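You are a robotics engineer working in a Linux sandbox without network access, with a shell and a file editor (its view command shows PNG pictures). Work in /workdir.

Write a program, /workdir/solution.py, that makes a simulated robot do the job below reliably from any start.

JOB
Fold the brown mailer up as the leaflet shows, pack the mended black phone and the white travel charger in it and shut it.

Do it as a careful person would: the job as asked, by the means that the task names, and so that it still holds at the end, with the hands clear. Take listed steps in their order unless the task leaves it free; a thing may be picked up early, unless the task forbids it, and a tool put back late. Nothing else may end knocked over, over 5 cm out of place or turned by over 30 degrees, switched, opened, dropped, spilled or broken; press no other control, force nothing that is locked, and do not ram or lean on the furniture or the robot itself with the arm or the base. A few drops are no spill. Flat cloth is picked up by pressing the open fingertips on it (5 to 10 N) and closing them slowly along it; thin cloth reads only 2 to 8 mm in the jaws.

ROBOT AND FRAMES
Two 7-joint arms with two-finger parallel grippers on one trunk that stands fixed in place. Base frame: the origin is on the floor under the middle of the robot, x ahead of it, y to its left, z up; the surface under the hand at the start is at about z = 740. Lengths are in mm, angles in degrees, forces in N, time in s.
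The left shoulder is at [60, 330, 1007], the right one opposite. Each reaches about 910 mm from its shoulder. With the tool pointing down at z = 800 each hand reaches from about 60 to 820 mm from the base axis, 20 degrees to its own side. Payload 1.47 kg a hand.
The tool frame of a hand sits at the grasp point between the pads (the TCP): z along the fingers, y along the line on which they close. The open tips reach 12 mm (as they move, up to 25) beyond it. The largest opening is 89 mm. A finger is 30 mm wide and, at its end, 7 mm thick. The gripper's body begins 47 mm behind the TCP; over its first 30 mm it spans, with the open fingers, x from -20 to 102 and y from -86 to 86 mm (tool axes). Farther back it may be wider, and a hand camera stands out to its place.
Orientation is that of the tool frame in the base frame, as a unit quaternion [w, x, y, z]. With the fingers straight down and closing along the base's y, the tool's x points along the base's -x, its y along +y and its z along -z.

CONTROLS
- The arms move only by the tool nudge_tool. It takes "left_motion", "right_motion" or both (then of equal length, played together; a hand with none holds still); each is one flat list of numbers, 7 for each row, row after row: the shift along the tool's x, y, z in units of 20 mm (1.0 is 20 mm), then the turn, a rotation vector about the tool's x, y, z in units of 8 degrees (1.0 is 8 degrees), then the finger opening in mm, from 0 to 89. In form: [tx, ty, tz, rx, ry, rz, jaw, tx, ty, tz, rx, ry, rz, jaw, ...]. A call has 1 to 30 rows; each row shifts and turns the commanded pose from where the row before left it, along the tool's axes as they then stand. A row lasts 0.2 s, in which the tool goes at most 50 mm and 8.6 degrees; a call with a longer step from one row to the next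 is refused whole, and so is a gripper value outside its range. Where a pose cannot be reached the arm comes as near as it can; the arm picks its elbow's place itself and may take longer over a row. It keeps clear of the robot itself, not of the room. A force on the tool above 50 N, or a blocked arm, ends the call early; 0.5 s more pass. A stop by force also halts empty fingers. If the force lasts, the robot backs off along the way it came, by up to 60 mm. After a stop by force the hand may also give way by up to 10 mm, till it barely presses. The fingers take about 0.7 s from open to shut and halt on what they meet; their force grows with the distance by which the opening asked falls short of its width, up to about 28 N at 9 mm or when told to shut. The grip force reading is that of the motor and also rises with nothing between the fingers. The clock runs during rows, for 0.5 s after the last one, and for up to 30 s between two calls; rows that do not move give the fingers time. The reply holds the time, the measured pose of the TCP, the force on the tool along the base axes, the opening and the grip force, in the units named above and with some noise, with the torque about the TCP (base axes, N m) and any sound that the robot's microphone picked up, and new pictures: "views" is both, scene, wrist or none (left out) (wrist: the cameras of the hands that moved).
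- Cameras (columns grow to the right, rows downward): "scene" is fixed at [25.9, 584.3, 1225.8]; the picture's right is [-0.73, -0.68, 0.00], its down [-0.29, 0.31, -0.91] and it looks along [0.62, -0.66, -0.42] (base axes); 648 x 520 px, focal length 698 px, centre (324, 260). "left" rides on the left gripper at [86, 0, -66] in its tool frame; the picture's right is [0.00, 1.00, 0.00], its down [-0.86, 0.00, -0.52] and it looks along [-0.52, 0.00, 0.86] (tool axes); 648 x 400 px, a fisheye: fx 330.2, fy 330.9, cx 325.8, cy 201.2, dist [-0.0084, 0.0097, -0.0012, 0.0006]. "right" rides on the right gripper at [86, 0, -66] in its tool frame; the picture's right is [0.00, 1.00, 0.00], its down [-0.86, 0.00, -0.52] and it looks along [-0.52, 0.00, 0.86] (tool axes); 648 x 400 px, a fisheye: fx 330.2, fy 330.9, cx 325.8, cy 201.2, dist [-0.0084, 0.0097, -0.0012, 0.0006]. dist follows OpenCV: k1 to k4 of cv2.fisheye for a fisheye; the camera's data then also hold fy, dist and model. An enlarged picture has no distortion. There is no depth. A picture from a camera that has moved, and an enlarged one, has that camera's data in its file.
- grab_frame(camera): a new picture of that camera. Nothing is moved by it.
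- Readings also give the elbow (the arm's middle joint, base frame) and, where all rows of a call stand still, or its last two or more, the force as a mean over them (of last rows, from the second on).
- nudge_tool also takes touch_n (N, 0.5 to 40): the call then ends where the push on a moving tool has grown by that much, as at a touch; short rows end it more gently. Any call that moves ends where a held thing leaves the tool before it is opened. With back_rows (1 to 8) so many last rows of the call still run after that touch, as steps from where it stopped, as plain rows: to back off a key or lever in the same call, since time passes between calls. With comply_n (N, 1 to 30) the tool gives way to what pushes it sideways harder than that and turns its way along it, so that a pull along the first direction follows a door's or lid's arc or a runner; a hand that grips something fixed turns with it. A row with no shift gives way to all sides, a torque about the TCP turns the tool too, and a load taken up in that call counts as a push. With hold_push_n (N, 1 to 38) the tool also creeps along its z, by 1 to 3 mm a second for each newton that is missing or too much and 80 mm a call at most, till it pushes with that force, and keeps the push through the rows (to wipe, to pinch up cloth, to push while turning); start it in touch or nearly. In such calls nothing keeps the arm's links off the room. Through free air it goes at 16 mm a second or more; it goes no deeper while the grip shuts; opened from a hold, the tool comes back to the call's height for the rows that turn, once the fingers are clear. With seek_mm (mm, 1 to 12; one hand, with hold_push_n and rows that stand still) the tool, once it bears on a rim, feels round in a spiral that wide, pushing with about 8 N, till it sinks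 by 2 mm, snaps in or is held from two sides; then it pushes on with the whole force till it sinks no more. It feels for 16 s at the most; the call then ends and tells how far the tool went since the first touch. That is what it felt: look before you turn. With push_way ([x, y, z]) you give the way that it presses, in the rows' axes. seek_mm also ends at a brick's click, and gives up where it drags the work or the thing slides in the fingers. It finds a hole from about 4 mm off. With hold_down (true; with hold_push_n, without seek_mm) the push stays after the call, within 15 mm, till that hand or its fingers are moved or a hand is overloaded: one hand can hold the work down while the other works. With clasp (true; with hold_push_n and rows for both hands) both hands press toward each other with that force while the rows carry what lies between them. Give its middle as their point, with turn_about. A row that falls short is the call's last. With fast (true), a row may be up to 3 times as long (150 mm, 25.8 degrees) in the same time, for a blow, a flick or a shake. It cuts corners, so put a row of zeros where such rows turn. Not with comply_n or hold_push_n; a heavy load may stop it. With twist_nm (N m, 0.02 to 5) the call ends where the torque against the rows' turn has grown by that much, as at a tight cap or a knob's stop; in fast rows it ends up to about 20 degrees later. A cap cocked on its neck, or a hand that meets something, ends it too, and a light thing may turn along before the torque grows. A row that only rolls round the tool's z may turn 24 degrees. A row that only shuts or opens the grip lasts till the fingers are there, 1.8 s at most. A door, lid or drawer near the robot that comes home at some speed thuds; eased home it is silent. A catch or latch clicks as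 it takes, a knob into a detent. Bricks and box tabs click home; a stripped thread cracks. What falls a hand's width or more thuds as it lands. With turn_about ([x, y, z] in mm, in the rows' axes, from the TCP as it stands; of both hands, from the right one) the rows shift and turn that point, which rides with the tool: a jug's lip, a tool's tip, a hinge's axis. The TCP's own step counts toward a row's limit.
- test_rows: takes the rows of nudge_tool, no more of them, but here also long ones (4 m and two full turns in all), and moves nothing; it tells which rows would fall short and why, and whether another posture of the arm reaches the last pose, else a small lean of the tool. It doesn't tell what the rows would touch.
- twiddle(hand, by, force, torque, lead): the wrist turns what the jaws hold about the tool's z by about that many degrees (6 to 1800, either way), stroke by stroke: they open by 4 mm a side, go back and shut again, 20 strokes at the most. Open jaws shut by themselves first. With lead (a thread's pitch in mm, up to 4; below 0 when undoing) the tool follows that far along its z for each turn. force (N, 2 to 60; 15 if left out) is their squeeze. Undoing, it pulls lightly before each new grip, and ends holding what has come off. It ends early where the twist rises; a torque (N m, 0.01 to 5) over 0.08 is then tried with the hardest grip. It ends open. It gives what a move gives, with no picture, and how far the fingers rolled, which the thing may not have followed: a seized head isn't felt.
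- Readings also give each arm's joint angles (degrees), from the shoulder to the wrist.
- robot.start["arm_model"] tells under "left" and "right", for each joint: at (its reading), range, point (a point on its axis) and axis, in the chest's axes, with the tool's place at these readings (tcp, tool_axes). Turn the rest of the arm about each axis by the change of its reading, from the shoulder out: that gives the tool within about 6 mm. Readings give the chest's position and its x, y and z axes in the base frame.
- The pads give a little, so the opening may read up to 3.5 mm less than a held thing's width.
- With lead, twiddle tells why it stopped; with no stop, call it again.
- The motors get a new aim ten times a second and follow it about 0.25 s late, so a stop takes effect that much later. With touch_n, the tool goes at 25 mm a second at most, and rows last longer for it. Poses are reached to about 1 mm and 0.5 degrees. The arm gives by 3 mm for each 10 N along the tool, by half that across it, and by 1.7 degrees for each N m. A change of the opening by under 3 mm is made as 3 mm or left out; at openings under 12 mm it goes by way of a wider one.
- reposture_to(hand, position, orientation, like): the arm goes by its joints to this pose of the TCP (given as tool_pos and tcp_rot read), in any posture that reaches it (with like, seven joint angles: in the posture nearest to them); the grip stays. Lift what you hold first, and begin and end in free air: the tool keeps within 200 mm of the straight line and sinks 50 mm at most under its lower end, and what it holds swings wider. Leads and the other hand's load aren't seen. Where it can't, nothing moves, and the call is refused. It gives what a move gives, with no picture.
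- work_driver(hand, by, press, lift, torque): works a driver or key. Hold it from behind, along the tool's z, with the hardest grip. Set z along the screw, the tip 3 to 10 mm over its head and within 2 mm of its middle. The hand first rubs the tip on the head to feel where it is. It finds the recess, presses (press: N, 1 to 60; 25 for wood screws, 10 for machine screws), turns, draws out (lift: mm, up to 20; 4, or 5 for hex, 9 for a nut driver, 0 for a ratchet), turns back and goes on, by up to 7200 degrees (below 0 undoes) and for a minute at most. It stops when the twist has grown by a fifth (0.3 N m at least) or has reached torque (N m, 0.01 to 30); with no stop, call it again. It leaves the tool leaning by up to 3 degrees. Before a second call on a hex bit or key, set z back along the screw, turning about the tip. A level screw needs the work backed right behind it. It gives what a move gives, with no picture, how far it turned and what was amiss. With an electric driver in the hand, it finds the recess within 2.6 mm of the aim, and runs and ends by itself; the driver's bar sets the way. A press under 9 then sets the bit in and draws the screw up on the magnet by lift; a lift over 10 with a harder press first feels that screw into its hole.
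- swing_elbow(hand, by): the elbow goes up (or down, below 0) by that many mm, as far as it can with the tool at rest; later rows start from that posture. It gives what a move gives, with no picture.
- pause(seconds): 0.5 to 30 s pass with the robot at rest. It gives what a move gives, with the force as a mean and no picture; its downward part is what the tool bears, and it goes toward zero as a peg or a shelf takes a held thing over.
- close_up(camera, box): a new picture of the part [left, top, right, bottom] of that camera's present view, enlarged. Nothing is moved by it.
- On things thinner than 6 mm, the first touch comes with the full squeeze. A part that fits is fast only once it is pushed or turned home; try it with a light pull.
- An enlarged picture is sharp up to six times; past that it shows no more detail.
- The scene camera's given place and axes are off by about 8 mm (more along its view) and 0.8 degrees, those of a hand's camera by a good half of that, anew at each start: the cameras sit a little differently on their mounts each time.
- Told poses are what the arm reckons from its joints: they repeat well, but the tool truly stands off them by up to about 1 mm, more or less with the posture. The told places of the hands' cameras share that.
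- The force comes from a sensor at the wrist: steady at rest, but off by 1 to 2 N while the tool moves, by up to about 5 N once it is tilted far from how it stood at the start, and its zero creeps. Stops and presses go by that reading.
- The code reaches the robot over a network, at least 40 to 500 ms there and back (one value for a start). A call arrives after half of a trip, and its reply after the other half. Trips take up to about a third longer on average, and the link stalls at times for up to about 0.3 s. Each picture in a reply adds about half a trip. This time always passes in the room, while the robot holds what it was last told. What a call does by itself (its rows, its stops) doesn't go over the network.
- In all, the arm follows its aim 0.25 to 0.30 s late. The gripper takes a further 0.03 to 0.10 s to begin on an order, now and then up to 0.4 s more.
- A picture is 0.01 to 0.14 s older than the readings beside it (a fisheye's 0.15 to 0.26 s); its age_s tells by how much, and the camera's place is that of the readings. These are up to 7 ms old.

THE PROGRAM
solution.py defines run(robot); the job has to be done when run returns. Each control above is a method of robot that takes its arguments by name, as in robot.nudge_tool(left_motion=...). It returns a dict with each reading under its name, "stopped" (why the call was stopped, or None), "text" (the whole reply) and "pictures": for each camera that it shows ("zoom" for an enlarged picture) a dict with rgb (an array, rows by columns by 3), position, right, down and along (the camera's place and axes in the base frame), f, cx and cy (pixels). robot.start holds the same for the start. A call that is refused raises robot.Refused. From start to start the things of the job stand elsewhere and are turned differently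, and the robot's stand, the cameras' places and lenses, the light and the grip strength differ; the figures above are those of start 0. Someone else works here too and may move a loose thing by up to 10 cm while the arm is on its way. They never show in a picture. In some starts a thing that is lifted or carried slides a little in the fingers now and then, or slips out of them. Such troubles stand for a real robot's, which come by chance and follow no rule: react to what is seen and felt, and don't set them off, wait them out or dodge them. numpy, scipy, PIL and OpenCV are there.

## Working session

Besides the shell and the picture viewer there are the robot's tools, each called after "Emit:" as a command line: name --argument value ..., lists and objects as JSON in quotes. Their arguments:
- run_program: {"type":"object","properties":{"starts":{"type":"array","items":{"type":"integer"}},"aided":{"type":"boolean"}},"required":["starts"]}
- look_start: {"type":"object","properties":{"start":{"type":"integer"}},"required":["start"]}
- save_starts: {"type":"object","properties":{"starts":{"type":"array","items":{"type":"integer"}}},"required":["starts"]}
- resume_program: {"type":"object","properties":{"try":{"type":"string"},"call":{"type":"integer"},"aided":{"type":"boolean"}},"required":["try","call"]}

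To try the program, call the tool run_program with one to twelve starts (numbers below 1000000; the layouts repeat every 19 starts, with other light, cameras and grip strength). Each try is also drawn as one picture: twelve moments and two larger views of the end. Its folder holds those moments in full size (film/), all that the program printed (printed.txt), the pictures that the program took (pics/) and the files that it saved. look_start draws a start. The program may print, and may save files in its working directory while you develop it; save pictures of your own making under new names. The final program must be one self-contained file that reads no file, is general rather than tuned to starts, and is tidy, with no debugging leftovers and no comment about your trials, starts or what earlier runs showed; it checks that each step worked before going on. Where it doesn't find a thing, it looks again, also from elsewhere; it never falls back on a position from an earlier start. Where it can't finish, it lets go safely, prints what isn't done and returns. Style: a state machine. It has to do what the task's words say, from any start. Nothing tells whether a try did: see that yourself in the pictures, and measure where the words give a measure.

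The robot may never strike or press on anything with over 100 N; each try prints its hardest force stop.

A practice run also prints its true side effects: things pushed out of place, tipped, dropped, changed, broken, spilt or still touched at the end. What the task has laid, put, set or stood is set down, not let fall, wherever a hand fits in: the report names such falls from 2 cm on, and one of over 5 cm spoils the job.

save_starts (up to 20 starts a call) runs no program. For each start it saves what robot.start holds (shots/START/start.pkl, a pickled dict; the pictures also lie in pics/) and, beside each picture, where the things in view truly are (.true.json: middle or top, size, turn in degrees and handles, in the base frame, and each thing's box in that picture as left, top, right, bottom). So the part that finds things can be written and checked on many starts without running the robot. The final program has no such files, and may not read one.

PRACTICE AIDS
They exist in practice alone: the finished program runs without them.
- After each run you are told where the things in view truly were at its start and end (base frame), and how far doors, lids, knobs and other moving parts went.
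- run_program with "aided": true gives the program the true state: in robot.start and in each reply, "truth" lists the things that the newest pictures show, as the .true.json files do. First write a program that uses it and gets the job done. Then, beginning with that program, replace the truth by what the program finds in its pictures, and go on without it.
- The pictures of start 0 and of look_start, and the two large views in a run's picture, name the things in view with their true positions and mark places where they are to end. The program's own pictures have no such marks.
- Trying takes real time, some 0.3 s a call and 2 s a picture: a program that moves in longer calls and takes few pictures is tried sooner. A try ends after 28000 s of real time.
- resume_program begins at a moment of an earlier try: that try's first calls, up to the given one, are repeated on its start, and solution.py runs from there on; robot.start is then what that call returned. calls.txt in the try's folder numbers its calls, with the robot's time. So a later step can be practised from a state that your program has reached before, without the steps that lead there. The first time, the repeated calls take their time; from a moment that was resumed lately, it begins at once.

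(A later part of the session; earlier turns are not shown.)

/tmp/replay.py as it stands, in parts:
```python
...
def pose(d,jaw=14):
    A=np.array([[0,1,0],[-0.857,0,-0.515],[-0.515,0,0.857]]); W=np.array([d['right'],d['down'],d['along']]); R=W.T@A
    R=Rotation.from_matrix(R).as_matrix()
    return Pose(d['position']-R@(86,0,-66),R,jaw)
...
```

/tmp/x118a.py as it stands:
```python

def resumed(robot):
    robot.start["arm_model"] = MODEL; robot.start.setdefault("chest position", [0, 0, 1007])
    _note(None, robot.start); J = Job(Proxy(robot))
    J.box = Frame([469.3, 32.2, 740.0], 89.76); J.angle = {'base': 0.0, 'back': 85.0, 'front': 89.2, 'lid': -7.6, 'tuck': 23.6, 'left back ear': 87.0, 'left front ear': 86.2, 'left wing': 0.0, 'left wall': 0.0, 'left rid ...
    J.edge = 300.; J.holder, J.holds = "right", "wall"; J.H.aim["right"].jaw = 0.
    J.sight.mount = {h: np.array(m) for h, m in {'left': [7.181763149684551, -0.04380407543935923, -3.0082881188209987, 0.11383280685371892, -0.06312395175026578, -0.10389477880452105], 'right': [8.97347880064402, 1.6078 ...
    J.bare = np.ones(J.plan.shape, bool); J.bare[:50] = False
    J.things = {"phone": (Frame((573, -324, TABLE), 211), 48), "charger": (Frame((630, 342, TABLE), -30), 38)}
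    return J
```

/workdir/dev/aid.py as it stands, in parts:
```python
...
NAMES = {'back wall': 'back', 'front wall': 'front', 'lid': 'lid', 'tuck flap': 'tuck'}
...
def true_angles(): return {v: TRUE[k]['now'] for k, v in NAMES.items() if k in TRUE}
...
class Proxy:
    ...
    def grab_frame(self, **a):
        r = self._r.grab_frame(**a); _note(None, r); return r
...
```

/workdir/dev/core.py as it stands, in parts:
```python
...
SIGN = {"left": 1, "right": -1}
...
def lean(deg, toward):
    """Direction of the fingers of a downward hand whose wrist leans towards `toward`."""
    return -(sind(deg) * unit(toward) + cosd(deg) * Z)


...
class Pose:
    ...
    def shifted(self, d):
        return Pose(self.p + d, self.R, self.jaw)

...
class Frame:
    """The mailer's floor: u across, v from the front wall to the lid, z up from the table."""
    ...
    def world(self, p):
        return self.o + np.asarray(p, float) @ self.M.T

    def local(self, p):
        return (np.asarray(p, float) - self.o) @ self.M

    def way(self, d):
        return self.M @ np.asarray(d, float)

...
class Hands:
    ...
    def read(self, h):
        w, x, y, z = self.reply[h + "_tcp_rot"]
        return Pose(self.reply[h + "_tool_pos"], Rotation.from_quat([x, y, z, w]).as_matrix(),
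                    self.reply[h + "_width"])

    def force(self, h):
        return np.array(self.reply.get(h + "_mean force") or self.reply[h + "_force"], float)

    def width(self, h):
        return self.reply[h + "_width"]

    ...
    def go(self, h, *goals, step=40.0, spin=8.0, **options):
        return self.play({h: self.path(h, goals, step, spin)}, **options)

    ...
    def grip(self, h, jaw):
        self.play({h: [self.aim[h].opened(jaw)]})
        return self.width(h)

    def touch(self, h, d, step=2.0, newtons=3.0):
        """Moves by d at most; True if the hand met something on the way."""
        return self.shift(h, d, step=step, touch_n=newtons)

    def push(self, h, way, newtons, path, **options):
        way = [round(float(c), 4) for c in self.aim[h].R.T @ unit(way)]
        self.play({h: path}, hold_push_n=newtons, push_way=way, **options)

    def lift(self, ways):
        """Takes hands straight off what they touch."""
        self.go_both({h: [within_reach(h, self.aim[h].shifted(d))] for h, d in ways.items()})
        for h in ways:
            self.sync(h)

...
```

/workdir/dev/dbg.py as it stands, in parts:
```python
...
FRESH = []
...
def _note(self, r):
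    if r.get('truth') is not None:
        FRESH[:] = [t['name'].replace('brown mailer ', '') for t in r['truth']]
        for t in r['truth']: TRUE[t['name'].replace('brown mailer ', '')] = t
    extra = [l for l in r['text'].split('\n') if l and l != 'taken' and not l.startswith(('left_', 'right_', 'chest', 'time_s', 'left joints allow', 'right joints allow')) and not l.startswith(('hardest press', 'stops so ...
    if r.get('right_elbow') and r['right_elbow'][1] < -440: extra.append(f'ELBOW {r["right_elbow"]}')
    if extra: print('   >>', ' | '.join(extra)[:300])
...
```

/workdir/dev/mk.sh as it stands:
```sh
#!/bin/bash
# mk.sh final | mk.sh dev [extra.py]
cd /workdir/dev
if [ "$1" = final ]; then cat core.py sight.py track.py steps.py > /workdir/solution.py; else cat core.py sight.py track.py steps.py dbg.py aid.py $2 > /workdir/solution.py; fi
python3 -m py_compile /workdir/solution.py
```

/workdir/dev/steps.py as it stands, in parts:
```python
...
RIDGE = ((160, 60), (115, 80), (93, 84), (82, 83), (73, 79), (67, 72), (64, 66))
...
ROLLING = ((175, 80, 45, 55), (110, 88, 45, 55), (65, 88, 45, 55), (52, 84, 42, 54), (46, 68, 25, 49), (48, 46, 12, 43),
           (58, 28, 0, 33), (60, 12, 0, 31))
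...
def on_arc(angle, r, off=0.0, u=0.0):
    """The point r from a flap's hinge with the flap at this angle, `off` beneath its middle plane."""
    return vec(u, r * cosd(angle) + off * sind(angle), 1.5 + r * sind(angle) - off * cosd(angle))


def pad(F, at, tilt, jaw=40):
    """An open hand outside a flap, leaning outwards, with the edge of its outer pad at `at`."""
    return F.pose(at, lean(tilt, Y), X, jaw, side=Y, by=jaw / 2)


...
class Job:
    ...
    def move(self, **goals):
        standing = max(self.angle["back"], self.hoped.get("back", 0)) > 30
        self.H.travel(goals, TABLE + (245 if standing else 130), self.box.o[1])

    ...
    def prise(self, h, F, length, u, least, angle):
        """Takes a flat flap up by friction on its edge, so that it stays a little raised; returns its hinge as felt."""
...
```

View /tmp/m.png

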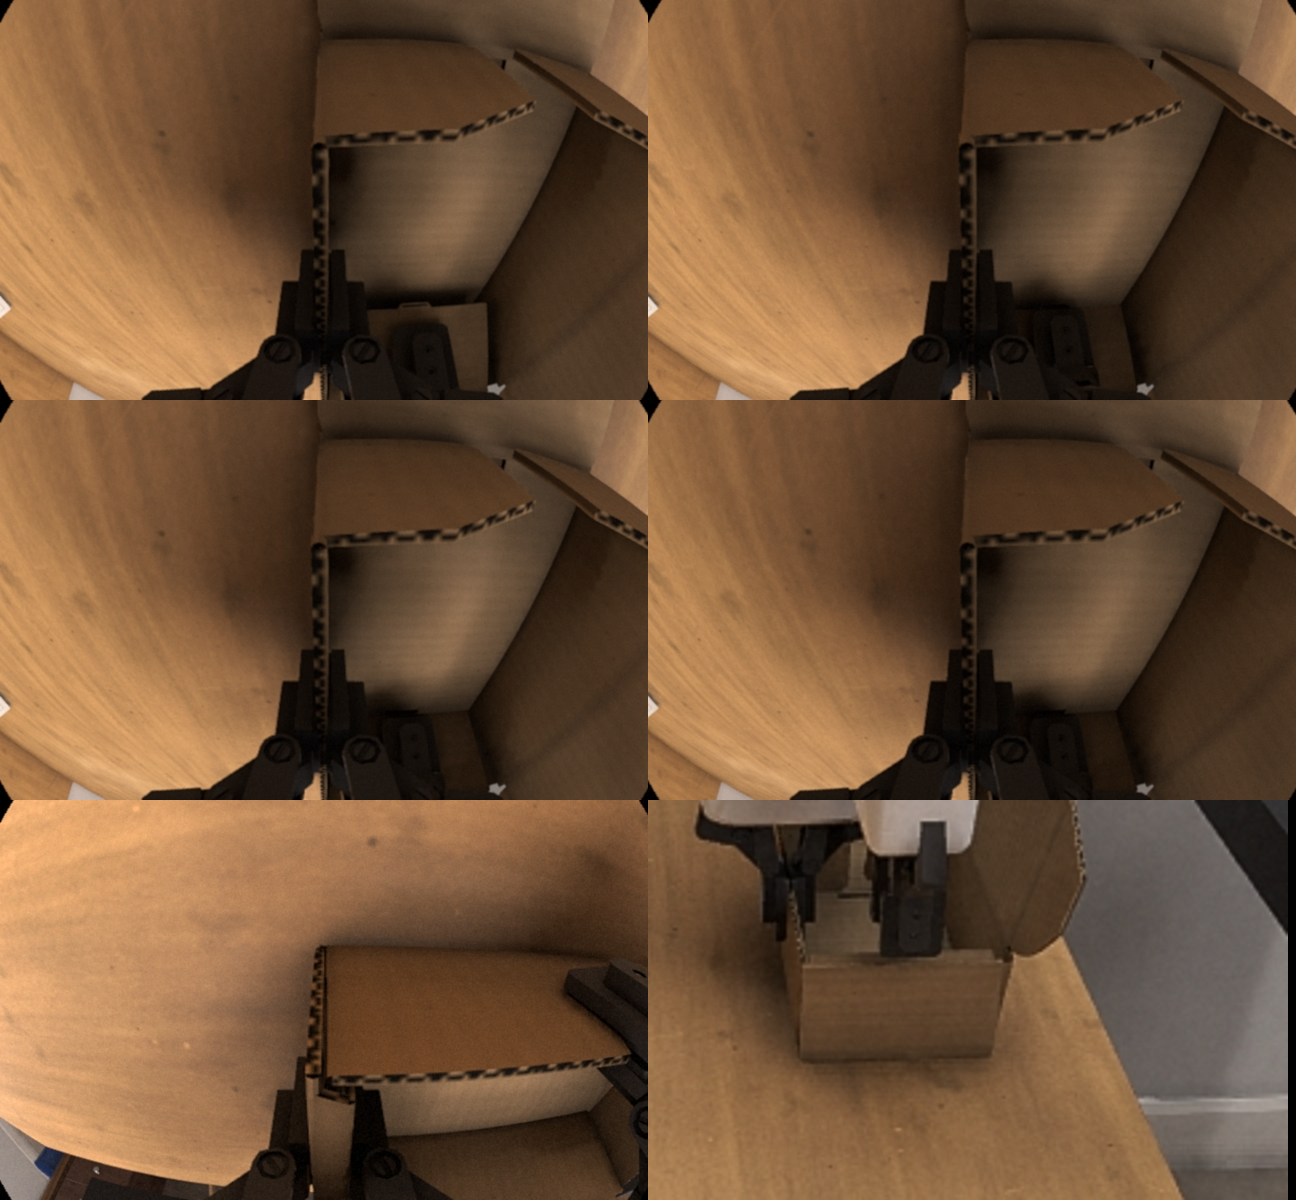

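```bash
cd /workdir/runs; for r in 033_start11 034_start11 037_start12 055_start22 057_start22; do echo == $r; grep -i -B7 -A5 'click' $r/printed.txt | cut -c1-170 | head -34; done
```

```text
== 033_start11
[354]  | l tip[86.3  0.4 12.4] F[1.2 2.4 7.4] w9.2 | r tip[  0.8 -51.4  27.9] F[-0.7 -0.8  0. ] w3.0
    down box [450.0, -2.0, 742.0] 90.0 0 
[355]  | l tip[86.3  0.4 12.3] F[ 2.5  4.  11.7] w9.2 | r tip[  0.7 -51.4  28. ] F[-0.7 -1.4 -0.1] w3.0
    down box [450.0, -2.0, 742.0] 90.0 0 riw=104 rwt=77
[356]  | l tip[86.2  0.1 11.4] F[ 3.1  5.6 14.3] w9.2 | r tip[  0.7 -51.4  28. ] F[-0.9 -1.5 -0.1] w3.0
     box [450.0, -1.0, 742.0] 90.0 0 
     box [450.0, -1.0, 742.0] 90.0 0 tf=28
   >> heard: click
     box [450.0, -2.0, 742.0] 90.0 0 riw=98 rwt=81
[363]  | l tip[83.6 -0.8 64.3] F[ 0.5 -0.3  1.1] w0.0 | r tip[  0.9 -51.2  27.9] F[-0.5  0.2 -0.2] w3.0
    press box [450.0, -2.0, 742.0] 90.0 0 
[364]  | l tip[83.5 -0.9 64.2] F[0.1 0.2 2.7] w0.0 | r tip[  0.9 -51.2  27.9] F[-0.5 -0.2 -0.1] w3.0
    press box [450.0, -2.0, 742.0] 90.0 0 
== 034_start11
    squeezed box [450.0, -2.0, 742.0] 90.0 0 bw=89 fw=90 lbe=87 lfe=86 lid=-11 rbe=90 rfe=90 riw=109 row=90 rwt=71
[343]  | l tip[86.  -0.4 12.2] F[0.3 1.  3. ] w9.2 | r tip[ -0.  -51.9  28.3] F[-1.6 -1.1  0. ] w3.3
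   >> heard: click
[348]  | l tip[83.1 -1.  63.6] F[-0.2 -0.6  2.2] w0.0 | r tip[  0.4 -51.4  28.2] F[-0.3  0.4  0.1] w3.0
     box [450.0, -2.0, 742.0] 90.0 0 riw=88 rwt=91 tf=28
== right_wall t=352
pinch 3.0
[364]  | l tip[  0.  -51.1  28.4] F[0.1 0.1 0.3] w3.0 | r tip[-203.   -24.9   43.8] F[-0.2  0.1 -0.1] w40.0
[374] seek | r tip[25.2 39.5  3.8] F[-0.7  6.   3.2] w41.1
[376] leg | r tip[24.9 33.8 26.6] F[-0.2  5.9  1.2] w41.1
     box [450.0, -2.0, 742.0] 90.0 0 liw=12
    squeezed box [450.0, -2.0, 742.0] 90.0 0 lfe=90 liw=109 low=90 lwt=72
[397]  | l tip[  0.2 -51.5  28.4] F[ 0.4 -0.7  0.5] w3.0 | r tip[85.6  0.  11.9] F[-1.5  1.3  2.3] w9.2
   >> heard: click
[403]  | l tip[ -0.3 -51.7  28.4] F[ 0.  -0.2  0.4] w3.0 | r tip[82.9 -0.6 63.6] F[ 0.  -0.2  0.6] w0.0
     box [450.0, -2.0, 742.0] 90.0 0 liw=90 lwt=90
== phone t=407
grip 48.1
    over box [450.0, -2.0, 744.0] 90.0 3 
== 037_start12
    look9 box [478.0, 31.0, 741.0] 90.0 0 
    look10 box [479.0, 31.0, 742.0] 90.0 0 bw=89
    look11 box [478.0, 31.0, 742.0] 90.0 0 rbe=86 rfe=89
== left_wall t=404
[422] seek | l tip[25.7 39.5  3.9] F[-0.7  7.   4.9] w41.7
[424] leg | l tip[25.  33.2 26.6] F[-0.3  6.8  1.1] w41.7
[447] squeezed | l tip[85.3 -0.5 12.2] F[-1.2  0.4  2.4] w9.2 | r tip[ -0.  -51.8  27.8] F[-0.6 -0.2 -0.1] w2.8
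   >> heard: click
[454] pressed | l tip[83.5 -0.3 64.1] F[-0.   0.3  0.4] w0.0 | r tip[ -0.1 -51.7  27.6] F[-0.3  0.2  0.2] w2.8
    look12 box [478.0, 31.0, 742.0] 90.0 0 rbe=89 riw=89 row=90 rwt=90
== right_wall t=458
    look13 box [478.0, 31.0, 741.0] 90.0 0 
    look14 box [479.0, 31.0, 742.0] 90.0 0 
[501] seek | r tip[26.7 39.7  3.5] F[0.3 6.1 2.5] w40.9
[503] leg | r tip[25.9 34.4 27. ] F[0.6 6.  0.8] w40.9
[526] squeezed | l tip[  0.1 -51.8  28.8] F[ 0.  -1.4 -0.3] w2.8 | r tip[85.  -1.2 12.8] F[-0.9  1.   4.4] w9.2
   >> heard: click
[533] pressed | l tip[  0.3 -51.4  28.6] F[-0.2 -0.5 -0.4] w2.8 | r tip[83.1 -0.3 64. ] F[0.1 0.7 0.9] w0.0
    look15 box [479.0, 31.0, 742.0] 90.0 0 liw=90 low=90 lwt=90
== phone t=537
    look16 box [479.0, 31.0, 741.0] 90.0 0 
   seen 0.8997344 (array([ 410., -340.,  740.]), np.float64(153.0), 48) [ 411. -339.  740.]
== 055_start22
go w 42.9 r 1.3 l 17.4 box [ 0.8 -1. ] -0.2 tip [215.4  -0.7 125.7] F [ 0.5 -0.7  0.6] 0.0
ridge w 90.4 r 31.3 l 38.4 box [ 2.2 -1.2] -0.3 tip [65.3 -1.7 76.2] F [ 3.4 -0.9  4.1] 0.0
go w 47.6 r 13.1 l 18.4 box [ 0.8 -1. ] -0.2 tip [160.4  -0.5  60.5] F [ 0.8 -0.7  0.5] 0.0
go w 47.6 r 13.1 l 18.3 box [ 0.8 -1. ] 0.3 tip [193.9  -0.5  60.4] F [ 0.8 -1.   0.3] 55.2
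go w 90.3 r 99.1 l 56.7 box [ 0.8 -0.4] -0.3 tip [74.  -0.1 12.3] F [-0.3 -0.7  2.1] 30.7
go w 90.0 r 70.1 l 110.0 box [ 1.4 -0.6] -0.2 tip [84.  -0.3 12.4] F [0.7 0.2 3.9] 9.1
go w 89.7 r 76.9 l 102.2 box [ 1. -1.] -0.2 tip [83.4 -0.1 69.7] F [ 0.3 -0.3  0.5] 0.0
   >> heard: click
go w 89.5 r 88.6 l 90.8 box [ 1. -1.] 0.3 tip [82.9 -0.6 63.6] F [0.6 0.6 1.9] 0.0
585 right_wall: L0q15 rw=90
== 057_start22
ridge w 90.4 r 7.8 l 40.1 box [ 1.6 -1.2] -0.3 tip [72.9 -0.9 82.4] F [ 2.4 -0.8  1. ] 0.0
ridge w 90.4 r 45.5 l 52.0 box [ 1.6 -1.2] -0.3 tip [62.4 -1.3 68.7] F [ 2.4 -0.2  6.4] 0.0
go w 48.7 r 21.1 l 26.8 box [ 0.8 -1. ] -0.2 tip [160.7  -0.3  59.4] F [ 0.8 -0.8  0.6] 0.0
go w 48.7 r 21.1 l 26.8 box [ 0.8 -1. ] -0.2 tip [194.6  -0.2  60. ] F [ 0.6 -0.8  0.6] 55.2
go w 89.0 r 95.4 l 63.2 box [ 0.6 -1. ] 0.3 tip [75.6 -0.2 11.1] F [-1.  -0.4  0.2] 30.0
go w 89.9 r 71.1 l 109.0 box [-0.2 -0.6] 0.3 tip [85.6 -0.2 11.6] F [-1.8  0.5  2.3] 9.1
go w 89.7 r 76.8 l 102.3 box [ 1. -1.] -0.2 tip [83.9  0.3 69.5] F [ 0.8 -0.3  0.4] 0.0
   >> heard: click
go w 89.5 r 88.0 l 91.3 box [ 0.8 -1. ] -0.2 tip [83.4 -0.2 63.5] F [ 0.7 -0.3  1. ] 0.0
601 right_wall: L0q15 rw=90
```

```bash
cd /workdir/dev; cat > /tmp/x118b.py <<'E'
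def st(H, S, tag, h='left'):
    _note(None, H.robot.grab_frame(camera='scene')); T = true_angles(); f = [NAMES.get(k) for k in FRESH]
    if h + ' lining' not in f or h + ' ridge' not in f:
        _note(None, H.robot.grab_frame(camera=h)); T = true_angles(); f += [NAMES.get(k) for k in FRESH]
    print(f"[{H.reply['time_s']:.0f}] {tag:10}", *[f"{n[0]} {T.get(h + ' ' + n, 0):.1f}{'' if h + ' ' + n in f else '?'}" for n in ('wall', 'ridge', 'lining')], 'ears', T.get(h + ' back ear'), T.get(h + ' front ear'), 'tip', S.local(H.read(h).tip), 'F', H.force(h) @ S.M, H.width(h))
def upto_rolling(J, h='left'):
    H = J.H; S = J.box
    top, F = (Frame(S.world((u, 0, 0)), S.yaw - 90 * SIGN[h], SIGN[h]) for u in (153, 88.3))
    at = lambda v, z, tilt=30: pad(F, (0, v, z), tilt)
    inner = lambda u, z, tilt, jaw: S.pose((u, 0, z), lean(tilt, X), -Y, jaw, side=-X, by=jaw / 2)
    J.move(**{h: pad(top, (25, 70, 40), 9)})
    J.prise(h, top, 62, 25, least=7, angle=50)
    H.go(h, at(150, 6), at(120, 6), step=12)
    H.go(h, *[at(*on_arc(a, np.interp(a, (5, 60), (120, 108)), 1.5)[1:]) for a in range(10, 111, 10)], step=20)
    H.go(h, at(0, 110), at(60, 128), at(140, 128), inner(215, 125, 35, 0), step=20)
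    H.go(h, *[inner(u, z, 35, 0) for u, z in ((215, 55), *RIDGE, *RIDGE[::-1])], step=12)
    H.go(h, inner(*ROLLING[0])); st(H, S, 'creased')
    H.go(h, *[inner(*row) for row in ROLLING], step=10); st(H, S, 'rolled')
    return inner
E
cat /tmp/x118a.py /tmp/x118b.py - > /tmp/x118.py <<'E'
def run(robot):
    J = resumed(robot); H = J.H; S = J.box; h = 'left'
    inner = upto_rolling(J)
    H.go(h, *[inner(u, 11, 0, 88 - u) for u in (64, 68, 72, 76, 80, 84, 84, 84)]); st(H, S, 'squeezed')
    for i in range(5):
        H.go(h, *[H.aim[h].shifted(-1.0 * Z)] * 2); st(H, S, 'down')
    H.go(h, inner(84, 11, 0, 4)); st(H, S, 'back')
    H.grip(h, 12); st(H, S, '12')
    H.grip(h, 15); st(H, S, '15')
    H.grip(h, 24); st(H, S, '24')
    H.lift({h: 66 * Z}); st(H, S, 'up')
    H.go(h, S.pose((84, 0, 75), -Z, -Y, 0), S.pose((84, 0, 70), -Z, -Y, 0)); st(H, S, 'over')
    H.touch(h, -16 * Z, step=2, newtons=12); st(H, S, 'pressed')
    H.lift({h: 40 * Z + S.way(30 * X - 20 * Y)}); st(H, S, 'off')
E
./mk.sh dev /tmp/x118.py
```

```text
(no output)
```

Emit:
resume_program --try "072_start118" --call 199 --aided true

```text
start 118: the program ran to its end; ended at 486 s after 51 calls; force stops 0; side effects: parcel front is still touched; picture: runs/074_start118/film.png
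truly, at the start (base frame, mm): brown mailer middle [489.0, -5.0, 741.0], turned -57.0 degrees; mended black phone middle [558.0, -297.0, 748.0], turned 122.0 degrees; brown mailer inside top [492.0, -3.0, 743.0], turned -57.0 degrees; white travel charger middle [605.0, 311.0, 751.0], turned -120.0 degrees; brown mailer left back ear middle [497.0, 129.0, 741.0], turned to 0.0 degrees (shut 90.0, open 0.0); brown mailer left lid wing middle [570.0, 167.0, 741.0], turned to 0.0 degrees (shut 90.0, open 0.0); brown mailer left inner wall middle [387.0, 150.0, 741.0], turned to -0.0 degrees (shut 90.0, open 0.0); brown mailer left wall top middle [405.0, 123.0, 741.0], turned to -0.0 degrees (shut 90.0, open 0.0); brown mailer left outer wall middle [423.0, 94.0, 741.0], turned to -0.0 degrees (shut 90.0, open 0.0); brown mailer right front ear middle [481.0, -139.0, 741.0], turned to -0.0 degrees (shut 90.0, open 0.0); brown mailer front wall middle [421.0, -50.0, 741.0], turned to 0.0 degrees (shut 90.0, open 0.0); brown mailer right outer wall middle [554.0, -105.0, 741.0], turned to -0.0 degrees (shut 90.0, open 0.0); brown mailer right wall top middle [573.0, -133.0, 741.0], turned to -0.0 degrees (shut 90.0, open 0.0); brown mailer lid middle [625.0, 84.0, 741.0], turned to -0.0 degrees (shut 90.0, open 0.0); brown mailer back wall middle [557.0, 40.0, 741.0], turned to -0.0 degrees (shut 90.0, open 0.0); brown mailer right inner wall middle [591.0, -160.0, 741.0], turned to -0.0 degrees (shut 90.0, open 0.0)
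truly, at the end (base frame, mm): brown mailer middle [470.0, 31.0, 742.0], turned 90.0 degrees; mended black phone middle [573.0, -324.0, 748.0], turned 121.0 degrees; brown mailer inside top [466.0, 31.0, 743.0], turned 90.0 degrees; white travel charger middle [630.0, 342.0, 751.0], turned -120.0 degrees; brown mailer front wall middle [522.0, 31.0, 772.0], turned to 90.0 degrees (shut 90.0, open 0.0); brown mailer right wall top middle [470.0, 116.0, 803.0], turned to 86.1 degrees (shut 90.0, open 0.0); brown mailer right lid wing middle [409.0, 130.0, 852.0], turned to 0.8 degrees (shut 90.0, open 0.0); brown mailer left front ear middle [499.0, -55.0, 771.0], turned to 87.9 degrees (shut 90.0, open 0.0); brown mailer right front ear middle [499.0, 116.0, 771.0], turned to 89.4 degrees (shut 90.0, open 0.0); brown mailer right outer wall middle [470.0, 120.0, 772.0], turned to 89.5 degrees (shut 90.0, open 0.0); brown mailer right inner wall middle [470.0, 112.0, 773.0], turned to 93.2 degrees (shut 90.0, open 0.0); brown mailer back wall middle [418.0, 31.0, 772.0], turned to 88.5 degrees (shut 90.0, open 0.0); brown mailer right back ear middle [441.0, 116.0, 771.0], turned to 89.4 degrees (shut 90.0, open 0.0); brown mailer left back ear middle [440.0, -56.0, 771.0], turned to 84.1 degrees (shut 90.0, open 0.0); brown mailer lid middle [409.0, 31.0, 852.0], turned to -8.1 degrees (shut 90.0, open 0.0); brown mailer left outer wall middle [470.0, -88.0, 742.0], turned to 0.2 degrees (shut 90.0, open 0.0)
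truly, parts that move: brown mailer left back ear turns from 90 (shut) to 0 (open) degrees: 0 at the start, 0 to 84.2 on the way, 84.1 at the end; brown mailer left lid wing turns from 90 (shut) to 0 (open) degrees: 0 at the start, 0 to 0.8 on the way, 0.8 at the end; brown mailer left inner wall turns from 90 (shut) to 0 (open) degrees: -0 at the start, -0 to -0 on the way, -0 at the end; brown mailer left wall top turns from 90 (shut) to 0 (open) degrees: -0 at the start, -0 to -0 on the way, -0 at the end; brown mailer left outer wall turns from 90 (shut) to 0 (open) degrees: -0 at the start, -0 to 0.2 on the way, 0.2 at the end; brown mailer right front ear turns from 90 (shut) to 0 (open) degrees: -0 at the start, -0 to 89.5 on the way, 89.4 at the end; brown mailer front wall turns from 90 (shut) to 0 (open) degrees: 0 at the start, 0 to 90.1 on the way, 90 at the end; brown mailer right outer wall turns from 90 (shut) to 0 (open) degrees: -0 at the start, -0 to 90 on the way, 89.5 at the end
[456] creased    w 44.8 r 25.9 l 18.5 ears 86.2 86.4 tip [194.   -0.5  60.7] F [-0.2  0.2  0.8] 54.8
[462] rolled     w 89.9 r 87.4 l 70.3 ears 89.5 89.5 tip [74.7  0.4 13. ] F [-1.2 -0.3  1.4] 30.5
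[465] squeezed   w 90.0 r 70.0 l 110.1 ears 89.5 89.5 tip [84.7 -0.1 12.3] F [-1.1  0.8  3.2] 9.2
[466] down       w 90.0 r 70.0 l 110.1 ears 89.5 89.5 tip [84.7 -0.1 12.3] F [-2.   1.5  5.2] 9.2
[468] down       w 90.0 r 70.0 l 110.1 ears 89.5 89.5 tip [84.7 -0.1 12.3] F [-1.5  2.5  7.6] 9.2
[469] down       w 90.0 r 70.0 l 110.0 ears 89.5 89.5 tip [84.6 -0.2 12.3] F [-1.   3.4  9.8] 9.2
[471] down       w 90.0 r 70.1 l 110.0 ears 89.5 89.5 tip [84.6 -0.2 12.3] F [-0.4  4.3 11.9] 9.2
[472] down       w 90.0 r 70.2 l 109.9 ears 89.5 89.5 tip [84.6 -0.3 12.3] F [-0.   5.2 14.3] 9.2
[474] back       w 90.0 r 70.2 l 109.9 ears 89.5 89.5 tip [84.6 -0.4 12.3] F [-2.4  0.5  3.3] 9.2
[475] 12         w 89.9 r 71.7 l 108.0 ears 89.5 89.5 tip [85.4 -0.4 10.8] F [-1.   0.4  1.5] 12.4
[477] 15         w 89.8 r 71.8 l 107.2 ears 89.5 89.5 tip [85.2 -0.4 10.8] F [0.3 0.3 0.6] 15.7
[478] 24         w 89.8 r 71.8 l 107.2 ears 89.5 89.5 tip [85.2 -0.4 10.9] F [0.5 0.3 0.6] 23.5
[480] up         w 89.8 r 71.8 l 107.2 ears 89.5 89.5 tip [85.8  0.1 76.7] F [0.4 0.  1. ] 23.5
[481] over       w 89.8 r 71.8 l 107.2 ears 89.5 89.5 tip [83.6 -0.3 70.4] F [0.3 0.4 1.2] 0.0
   >> heard: click
[484] pressed    w 89.5 r 86.1 l 93.2 ears 89.4 89.4 tip [83.6 -0.4 64.1] F [0.5 0.6 2. ] 0.0
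[486] off        w 89.5 r 86.1 l 93.2 ears 89.4 89.4 tip [114.  -19.4 103.8] F [0.4 0.3 0.7] 0.0
```

```bash
cd /workdir/dev; cat /tmp/x118a.py /tmp/x118b.py - > /tmp/x118.py <<'E'
def run(robot):
    J = resumed(robot); H = J.H; S = J.box; h = 'left'
    inner = upto_rolling(J)
    H.go(h, *[inner(u, 11, 0, 88 - u) for u in (64, 68, 72, 76, 80, 84, 84, 84)]); st(H, S, 'squeezed')
    H.grip(h, 24); H.lift({h: 66 * Z}); H.go(h, inner(84, 110, 0, 24), inner(175, 110, 35, 55), inner(*ROLLING[0])); st(H, S, 'failed?')
    H.go(h, *[inner(*row) for row in ROLLING[:-1]], inner(60, 17, 0, 31), step=10); st(H, S, 'rolled')
    H.go(h, *[inner(u, 17, 0, 89 - u) for u in (64, 68, 72, 77, 82, 82, 82)]); st(H, S, 'squeezed'); print(H.reply['left_grasp_force'])
    for z in (15, 13, 11, 9, 7):
        H.go(h, *[inner(82, z, 0, 7)]); st(H, S, 'down')
    H.grip(h, 12); st(H, S, '12')
    H.grip(h, 24); st(H, S, '24')
    H.lift({h: 70 * Z}); st(H, S, 'up')
    H.go(h, S.pose((84, 0, 75), -Z, -Y, 0), S.pose((84, 0, 70), -Z, -Y, 0)); st(H, S, 'over')
    H.touch(h, -16 * Z, step=2, newtons=12); st(H, S, 'pressed')
    H.lift({h: 40 * Z + S.way(30 * X - 20 * Y)}); st(H, S, 'off')
E
./mk.sh dev /tmp/x118.py
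```

```text
(no output)
```

Emit:
resume_program --try "072_start118" --call 199 --aided true

```text
start 118: the program ran to its end; ended at 496 s after 55 calls; force stops 0; side effects: parcel front is still touched; picture: runs/075_start118/film.png
truly, at the start (base frame, mm): brown mailer middle [489.0, -5.0, 741.0], turned -57.0 degrees; mended black phone middle [558.0, -297.0, 748.0], turned 122.0 degrees; brown mailer inside top [492.0, -3.0, 743.0], turned -57.0 degrees; white travel charger middle [605.0, 311.0, 751.0], turned -120.0 degrees; brown mailer left back ear middle [497.0, 129.0, 741.0], turned to 0.0 degrees (shut 90.0, open 0.0); brown mailer left lid wing middle [570.0, 167.0, 741.0], turned to 0.0 degrees (shut 90.0, open 0.0); brown mailer left inner wall middle [387.0, 150.0, 741.0], turned to -0.0 degrees (shut 90.0, open 0.0); brown mailer left wall top middle [405.0, 123.0, 741.0], turned to -0.0 degrees (shut 90.0, open 0.0); brown mailer left outer wall middle [423.0, 94.0, 741.0], turned to -0.0 degrees (shut 90.0, open 0.0); brown mailer right front ear middle [481.0, -139.0, 741.0], turned to -0.0 degrees (shut 90.0, open 0.0); brown mailer front wall middle [421.0, -50.0, 741.0], turned to 0.0 degrees (shut 90.0, open 0.0); brown mailer right outer wall middle [554.0, -105.0, 741.0], turned to -0.0 degrees (shut 90.0, open 0.0); brown mailer right wall top middle [573.0, -133.0, 741.0], turned to -0.0 degrees (shut 90.0, open 0.0); brown mailer lid middle [625.0, 84.0, 741.0], turned to -0.0 degrees (shut 90.0, open 0.0); brown mailer back wall middle [557.0, 40.0, 741.0], turned to -0.0 degrees (shut 90.0, open 0.0); brown mailer right inner wall middle [591.0, -160.0, 741.0], turned to -0.0 degrees (shut 90.0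, open 0.0)
truly, at the end (base frame, mm): brown mailer middle [470.0, 31.0, 742.0], turned 90.0 degrees; mended black phone middle [573.0, -324.0, 748.0], turned 121.0 degrees; brown mailer inside top [466.0, 31.0, 743.0], turned 90.0 degrees; white travel charger middle [630.0, 342.0, 751.0], turned -120.0 degrees; brown mailer front wall middle [522.0, 31.0, 772.0], turned to 90.0 degrees (shut 90.0, open 0.0); brown mailer right wall top middle [470.0, 116.0, 803.0], turned to 84.5 degrees (shut 90.0, open 0.0); brown mailer right lid wing middle [409.0, 130.0, 852.0], turned to 0.8 degrees (shut 90.0, open 0.0); brown mailer left front ear middle [499.0, -55.0, 771.0], turned to 87.9 degrees (shut 90.0, open 0.0); brown mailer right front ear middle [499.0, 116.0, 771.0], turned to 89.4 degrees (shut 90.0, open 0.0); brown mailer right outer wall middle [470.0, 120.0, 772.0], turned to 89.6 degrees (shut 90.0, open 0.0); brown mailer right inner wall middle [470.0, 112.0, 773.0], turned to 94.8 degrees (shut 90.0, open 0.0); brown mailer back wall middle [418.0, 31.0, 772.0], turned to 88.4 degrees (shut 90.0, open 0.0); brown mailer right back ear middle [441.0, 116.0, 771.0], turned to 89.4 degrees (shut 90.0, open 0.0); brown mailer left back ear middle [440.0, -56.0, 771.0], turned to 84.1 degrees (shut 90.0, open 0.0); brown mailer lid middle [409.0, 31.0, 852.0], turned to -8.0 degrees (shut 90.0, open 0.0); brown mailer left outer wall middle [470.0, -88.0, 742.0], turned to 0.2 degrees (shut 90.0, open 0.0)
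truly, parts that move: brown mailer left back ear turns from 90 (shut) to 0 (open) degrees: 0 at the start, 0 to 84.2 on the way, 84.1 at the end; brown mailer left lid wing turns from 90 (shut) to 0 (open) degrees: 0 at the start, 0 to 0.8 on the way, 0.8 at the end; brown mailer left inner wall turns from 90 (shut) to 0 (open) degrees: -0 at the start, -0 to -0 on the way, -0 at the end; brown mailer left wall top turns from 90 (shut) to 0 (open) degrees: -0 at the start, -0 to -0 on the way, -0 at the end; brown mailer left outer wall turns from 90 (shut) to 0 (open) degrees: -0 at the start, -0 to 0.2 on the way, 0.2 at the end; brown mailer right front ear turns from 90 (shut) to 0 (open) degrees: -0 at the start, -0 to 89.6 on the way, 89.4 at the end; brown mailer front wall turns from 90 (shut) to 0 (open) degrees: 0 at the start, 0 to 90.1 on the way, 90 at the end; brown mailer right outer wall turns from 90 (shut) to 0 (open) degrees: -0 at the start, -0 to 90.1 on the way, 89.6 at the end
[456] creased    w 44.7 r 26.6 l 18.5 ears 86.2 86.4 tip [194.4  -0.1  61.5] F [-0.1  0.2  0.5] 54.8
[461] rolled     w 90.0 r 87.4 l 70.4 ears 89.5 89.5 tip [74.7 -0.1 12.2] F [-1.3 -0.3  0.9] 30.5
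[464] squeezed   w 90.0 r 70.6 l 109.5 ears 89.5 89.5 tip [84.7  0.  11.9] F [-1.6  0.9  3.1] 9.2
[469] failed?    w 89.8 r 69.6 l 108.7 ears 89.5 89.5 tip [194.6  -1.1  61.8] F [0.2 0.  0.3] 55.1
[476] rolled     w 88.3 r 67.9 l 88.9 ears 89.1 89.3 tip [75.2 -0.8 17.5] F [-0.   0.1  1.5] 30.5
[478] squeezed   w 90.0 r 70.1 l 110.0 ears 89.5 89.5 tip [84.6 -0.8 17.3] F [-0.1  0.3  1. ] 9.7
13.2
[480] down       w 90.0 r 70.2 l 109.9 ears 89.5 89.5 tip [84.3 -1.  17.2] F [-0.1  1.1  5.1] 9.2
[481] down       w 90.0 r 70.2 l 109.9 ears 89.5 89.5 tip [84.3 -1.1 17.1] F [-0.4  1.8  8.5] 9.2
[482] down       w 90.0 r 70.3 l 109.8 ears 89.5 89.5 tip [84.2 -1.2 17.1] F [ 0.7  3.8 12.9] 9.2
[484] down       w 90.0 r 70.7 l 109.4 ears 89.5 89.5 tip [84.2 -1.2 17.1] F [ 1.8  5.6 17.1] 9.2
[485] down       w 90.0 r 72.4 l 107.8 ears 89.5 89.5 tip [84.2 -1.3 16.9] F [ 2.   6.4 18.9] 9.2
[487] 12         w 89.8 r 73.2 l 105.8 ears 89.5 89.5 tip [84.4 -1.  16.7] F [-0.2  0.4  1. ] 11.6
[489] 24         w 89.8 r 73.2 l 105.8 ears 89.5 89.5 tip [84.3 -1.1 16.7] F [0.  0.4 0.9] 23.5
[490] up         w 89.8 r 73.2 l 105.8 ears 89.5 89.5 tip [85.3 -0.2 77.8] F [0.3 0.2 1.1] 23.5
[492] over       w 89.8 r 73.2 l 105.8 ears 89.5 89.5 tip [83.5 -0.4 69.7] F [0.2 0.2 0.7] 0.0
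   >> heard: click
[494] pressed    w 89.6 r 84.5 l 94.8 ears 89.4 89.4 tip [83.  -0.3 64.2] F [0.4 0.9 2.8] 0.0
[496] off        w 89.6 r 84.5 l 94.8 ears 89.4 89.4 tip [113.5 -19.5 103.9] F [-0.3  0.5  1. ] 0.0
```

```bash
cd /workdir/dev; cat /tmp/x118a.py /tmp/x118b.py - > /tmp/x118.py <<'E'
def run(robot):
    J = resumed(robot); H = J.H; S = J.box; h = 'left'
    inner = upto_rolling(J)
    H.go(h, *[inner(u, 11, 0, 88 - u) for u in (64, 68, 72, 76, 80, 84, 84, 84)]); st(H, S, 'squeezed')
    H.grip(h, 24); H.lift({h: 66 * Z}); H.go(h, inner(84, 110, 0, 24), inner(175, 110, 35, 55), inner(*ROLLING[0])); st(H, S, 'failed?')
    H.go(h, *[inner(*row) for row in ROLLING[:-1]], inner(60, 20, 0, 31), step=10); st(H, S, 'rolled')
    H.go(h, *[inner(u, 20, 0, 88 - u) for u in (64, 68, 72, 76, 80, 84, 84, 84)]); st(H, S, 'squeezed')
    for u, z in ((84, 20), (84, 18), (84, 16), (84, 14), (83, 12), (82, 10), (80, 8), (76, 8)):
        H.go(h, *[inner(u, z, 0, 16)] * 2); st(H, S, f'{u} {z}')
    H.grip(h, 24); st(H, S, '24')
    H.lift({h: 70 * Z}); st(H, S, 'up')
    H.go(h, S.pose((84, 0, 75), -Z, -Y, 0), S.pose((84, 0, 70), -Z, -Y, 0)); st(H, S, 'over')
    H.touch(h, -16 * Z, step=2, newtons=12); st(H, S, 'pressed')
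    H.lift({h: 40 * Z + S.way(30 * X - 20 * Y)}); st(H, S, 'off')
E
./mk.sh dev /tmp/x118.py
```

```text
(no output)
```

Emit:
resume_program --try "072_start118" --call 199 --aided true

```text
start 118: the program ran to its end; ended at 500 s after 59 calls; force stops 0; side effects: parcel front is still touched; picture: runs/076_start118/film.png
truly, at the start (base frame, mm): brown mailer middle [489.0, -5.0, 741.0], turned -57.0 degrees; mended black phone middle [558.0, -297.0, 748.0], turned 122.0 degrees; brown mailer inside top [492.0, -3.0, 743.0], turned -57.0 degrees; white travel charger middle [605.0, 311.0, 751.0], turned -120.0 degrees; brown mailer left back ear middle [497.0, 129.0, 741.0], turned to 0.0 degrees (shut 90.0, open 0.0); brown mailer left lid wing middle [570.0, 167.0, 741.0], turned to 0.0 degrees (shut 90.0, open 0.0); brown mailer left inner wall middle [387.0, 150.0, 741.0], turned to -0.0 degrees (shut 90.0, open 0.0); brown mailer left wall top middle [405.0, 123.0, 741.0], turned to -0.0 degrees (shut 90.0, open 0.0); brown mailer left outer wall middle [423.0, 94.0, 741.0], turned to -0.0 degrees (shut 90.0, open 0.0); brown mailer right front ear middle [481.0, -139.0, 741.0], turned to -0.0 degrees (shut 90.0, open 0.0); brown mailer front wall middle [421.0, -50.0, 741.0], turned to 0.0 degrees (shut 90.0, open 0.0); brown mailer right outer wall middle [554.0, -105.0, 741.0], turned to -0.0 degrees (shut 90.0, open 0.0); brown mailer right wall top middle [573.0, -133.0, 741.0], turned to -0.0 degrees (shut 90.0, open 0.0); brown mailer lid middle [625.0, 84.0, 741.0], turned to -0.0 degrees (shut 90.0, open 0.0); brown mailer back wall middle [557.0, 40.0, 741.0], turned to -0.0 degrees (shut 90.0, open 0.0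); brown mailer right inner wall middle [591.0, -160.0, 741.0], turned to -0.0 degrees (shut 90.0, open 0.0)
truly, at the end (base frame, mm): brown mailer middle [470.0, 31.0, 742.0], turned 90.0 degrees; mended black phone middle [573.0, -324.0, 748.0], turned 121.0 degrees; brown mailer inside top [466.0, 31.0, 743.0], turned 90.0 degrees; white travel charger middle [630.0, 342.0, 751.0], turned -120.0 degrees; brown mailer front wall middle [522.0, 31.0, 772.0], turned to 90.0 degrees (shut 90.0, open 0.0); brown mailer right wall top middle [470.0, 116.0, 803.0], turned to 84.3 degrees (shut 90.0, open 0.0); brown mailer right lid wing middle [409.0, 130.0, 852.0], turned to 0.8 degrees (shut 90.0, open 0.0); brown mailer left front ear middle [499.0, -55.0, 771.0], turned to 87.9 degrees (shut 90.0, open 0.0); brown mailer right front ear middle [499.0, 116.0, 771.0], turned to 89.4 degrees (shut 90.0, open 0.0); brown mailer right outer wall middle [470.0, 120.0, 772.0], turned to 89.6 degrees (shut 90.0, open 0.0); brown mailer right inner wall middle [470.0, 112.0, 774.0], turned to 95.0 degrees (shut 90.0, open 0.0); brown mailer back wall middle [418.0, 31.0, 772.0], turned to 88.5 degrees (shut 90.0, open 0.0); brown mailer right back ear middle [440.0, 116.0, 771.0], turned to 89.4 degrees (shut 90.0, open 0.0); brown mailer left back ear middle [440.0, -56.0, 771.0], turned to 84.1 degrees (shut 90.0, open 0.0); brown mailer lid middle [409.0, 31.0, 852.0], turned to -8.1 degrees (shut 90.0, open 0.0); brown mailer left outer wall middle [470.0, -88.0, 742.0], turned to 0.3 degrees (shut 90.0, open 0.0)
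truly, parts that move: brown mailer left back ear turns from 90 (shut) to 0 (open) degrees: 0 at the start, 0 to 84.2 on the way, 84.1 at the end; brown mailer left lid wing turns from 90 (shut) to 0 (open) degrees: 0 at the start, 0 to 0.8 on the way, 0.8 at the end; brown mailer left inner wall turns from 90 (shut) to 0 (open) degrees: -0 at the start, -0 to -0 on the way, -0 at the end; brown mailer left wall top turns from 90 (shut) to 0 (open) degrees: -0 at the start, -0 to -0 on the way, -0 at the end; brown mailer left outer wall turns from 90 (shut) to 0 (open) degrees: -0 at the start, -0 to 0.3 on the way, 0.3 at the end; brown mailer right front ear turns from 90 (shut) to 0 (open) degrees: -0 at the start, -0 to 89.6 on the way, 89.4 at the end; brown mailer front wall turns from 90 (shut) to 0 (open) degrees: 0 at the start, 0 to 90.1 on the way, 90 at the end; brown mailer right outer wall turns from 90 (shut) to 0 (open) degrees: -0 at the start, -0 to 90.1 on the way, 89.6 at the end
[456] creased    w 44.7 r 26.6 l 18.5 ears 86.2 86.4 tip [194.7  -0.4  61. ] F [-0.2  0.4  0.5] 54.8
[461] rolled     w 90.0 r 87.3 l 71.2 ears 89.5 89.5 tip [75.   0.4 12.1] F [-1.   0.4  1.7] 30.0
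[464] squeezed   w 90.0 r 70.8 l 109.3 ears 89.5 89.5 tip [84.8 -0.  11.7] F [-1.4  1.7  3.1] 9.2
[469] failed?    w 89.8 r 71.9 l 107.1 ears 89.5 89.5 tip [194.4  -0.8  60.4] F [0.1 0.  0.4] 55.1
[475] rolled     w 89.7 r 74.3 l 104.8 ears 89.4 89.5 tip [74.6 -0.3 19.7] F [0.4 0.2 1. ] 32.4
[479] squeezed   w 89.8 r 74.4 l 105.8 ears 89.5 89.5 tip [84.2  0.5 19.4] F [0.4 0.4 0.8] 9.2
[480] 84 20      w 89.8 r 74.9 l 105.3 ears 89.5 89.5 tip [89.7  0.1 20.2] F [-3.   0.3  0.5] 15.9
[482] 84 18      w 89.8 r 74.9 l 105.3 ears 89.5 89.5 tip [89. -0. 19.] F [-2.6  0.3  1.5] 15.9
[483] 84 16      w 89.8 r 75.9 l 104.4 ears 89.5 89.5 tip [89.3 -0.2 17.7] F [-3.   0.5  2.8] 15.9
[485] 84 14      w 89.8 r 76.8 l 103.5 ears 89.5 89.5 tip [89.1 -0.8 15.2] F [-3.   0.6  3.4] 15.9
[486] 83 12      w 89.8 r 77.2 l 103.1 ears 89.4 89.5 tip [88.8 -0.3 13.2] F [-2.9 -0.3  2.2] 15.9
[488] 82 10      w 89.7 r 77.7 l 102.6 ears 89.4 89.5 tip [88.1 -0.4 10.3] F [-2.1 -0.3  1.2] 15.9
[489] 80 8       w 89.7 r 77.7 l 102.5 ears 89.4 89.5 tip [87.3 -0.3  7.8] F [-0.2 -0.   1.2] 15.7
[491] 76 8       w 89.7 r 77.4 l 101.7 ears 89.4 89.5 tip [82.9  0.   8. ] F [0.3 0.8 1. ] 15.7
[492] 24         w 89.7 r 77.4 l 101.7 ears 89.4 89.5 tip [82.9  0.   8.1] F [0.4 0.6 1. ] 23.5
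[494] up         w 89.7 r 77.4 l 101.7 ears 89.4 89.5 tip [82.9  0.1 77.8] F [0.5 0.6 0.3] 23.5
[495] over       w 89.7 r 77.4 l 101.7 ears 89.4 89.5 tip [83.9 -0.9 70.1] F [ 0.4 -0.1  1. ] 0.0
   >> heard: click
[498] pressed    w 89.6 r 84.3 l 95.0 ears 89.4 89.4 tip [83.6 -1.  64.3] F [0.9 0.4 2.1] 0.0
[499] off        w 89.6 r 84.3 l 95.0 ears 89.4 89.4 tip [114.2 -20.6 103.3] F [0.2 0.3 1.1] 0.0
```

```bash
cd /workdir/runs; for r in 060_* 066_* 070_*; do echo -n "$r:$(grep -c 'heard: click' $r/printed.txt) "; done; echo; grep -h 'heard' 0[5-7]*/printed.txt | sed 's/.*heard/heard/' | sort | uniq -c; cd /workdir/dev;  cat /tmp/x118a.py /tmp/x118b.py - > /tmp/x118.py <<'E'
def run(robot):
    J = resumed(robot); H = J.H; S = J.box; h = 'left'
    inner = upto_rolling(J)
    H.go(h, *[inner(u, 11, 0, 88 - u) for u in (64, 68, 72, 76, 76, 76)]); st(H, S, 'half')
    H.grip(h, 30); H.lift({h: 66 * Z}); st(H, S, 'up')
    H.go(h, inner(100, 110, 0, 24), inner(175, 110, 35, 55), inner(*ROLLING[0])); st(H, S, 'failed?')
    H.go(h, *[inner(*row) for row in ROLLING[:-1]], inner(60, 19, 0, 31), step=10); st(H, S, 'rolled')
    H.go(h, *[inner(u, 19, 0, 88 - u) for u in (64, 68, 72, 76, 80, 84, 84, 84)]); st(H, S, 'squeezed')
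    H.go(h, *[inner(u, z, 0, 16) for u, z in ((85, 19), (85, 19), (85, 17), (85, 15), (85, 13), (84, 11), (83, 10), (82, 9), (81, 8), (80, 8), (76, 8))]); st(H, S, 'stroked')
    H.grip(h, 24); st(H, S, '24')
    H.lift({h: 70 * Z}); st(H, S, 'up')
    H.go(h, S.pose((84, 0, 75), -Z, -Y, 0), S.pose((84, 0, 70), -Z, -Y, 0)); st(H, S, 'over')
    H.touch(h, -16 * Z, step=2, newtons=12); print(H.reply['text'], [k for k in H.reply]); st(H, S, 'pressed')
    H.push(h, -Z, 18, [H.aim[h]] * 10); st(H, S, 'pushed')
    H.lift({h: 40 * Z + S.way(30 * X - 20 * Y)}); st(H, S, 'off')
E
./mk.sh dev /tmp/x118.py
```

```text
060_start38:2 060_start40:2 060_start43:2 060_start44:2 060_start45:2 060_start47:2 060_start50:2 060_start51:2 060_start52:2 060_start53:2 060_start54:2 060_start74:2 066_start49:2 066_start57:2 066_start58:2 066_start60:2 066_start61:2 066_start64:2 066_start65:2 066_start66:2 066_start67:2 066_start71:2 066_start73:2 066_start75:2 070_start78:2 070_start79:2 070_start81:2 070_start82:2 070_start83:2 070_start85:2 070_start88:2 070_start89:2 070_start90:2 070_start91:2 070_start92:2 070_start93:2 
    100 heard: click
```

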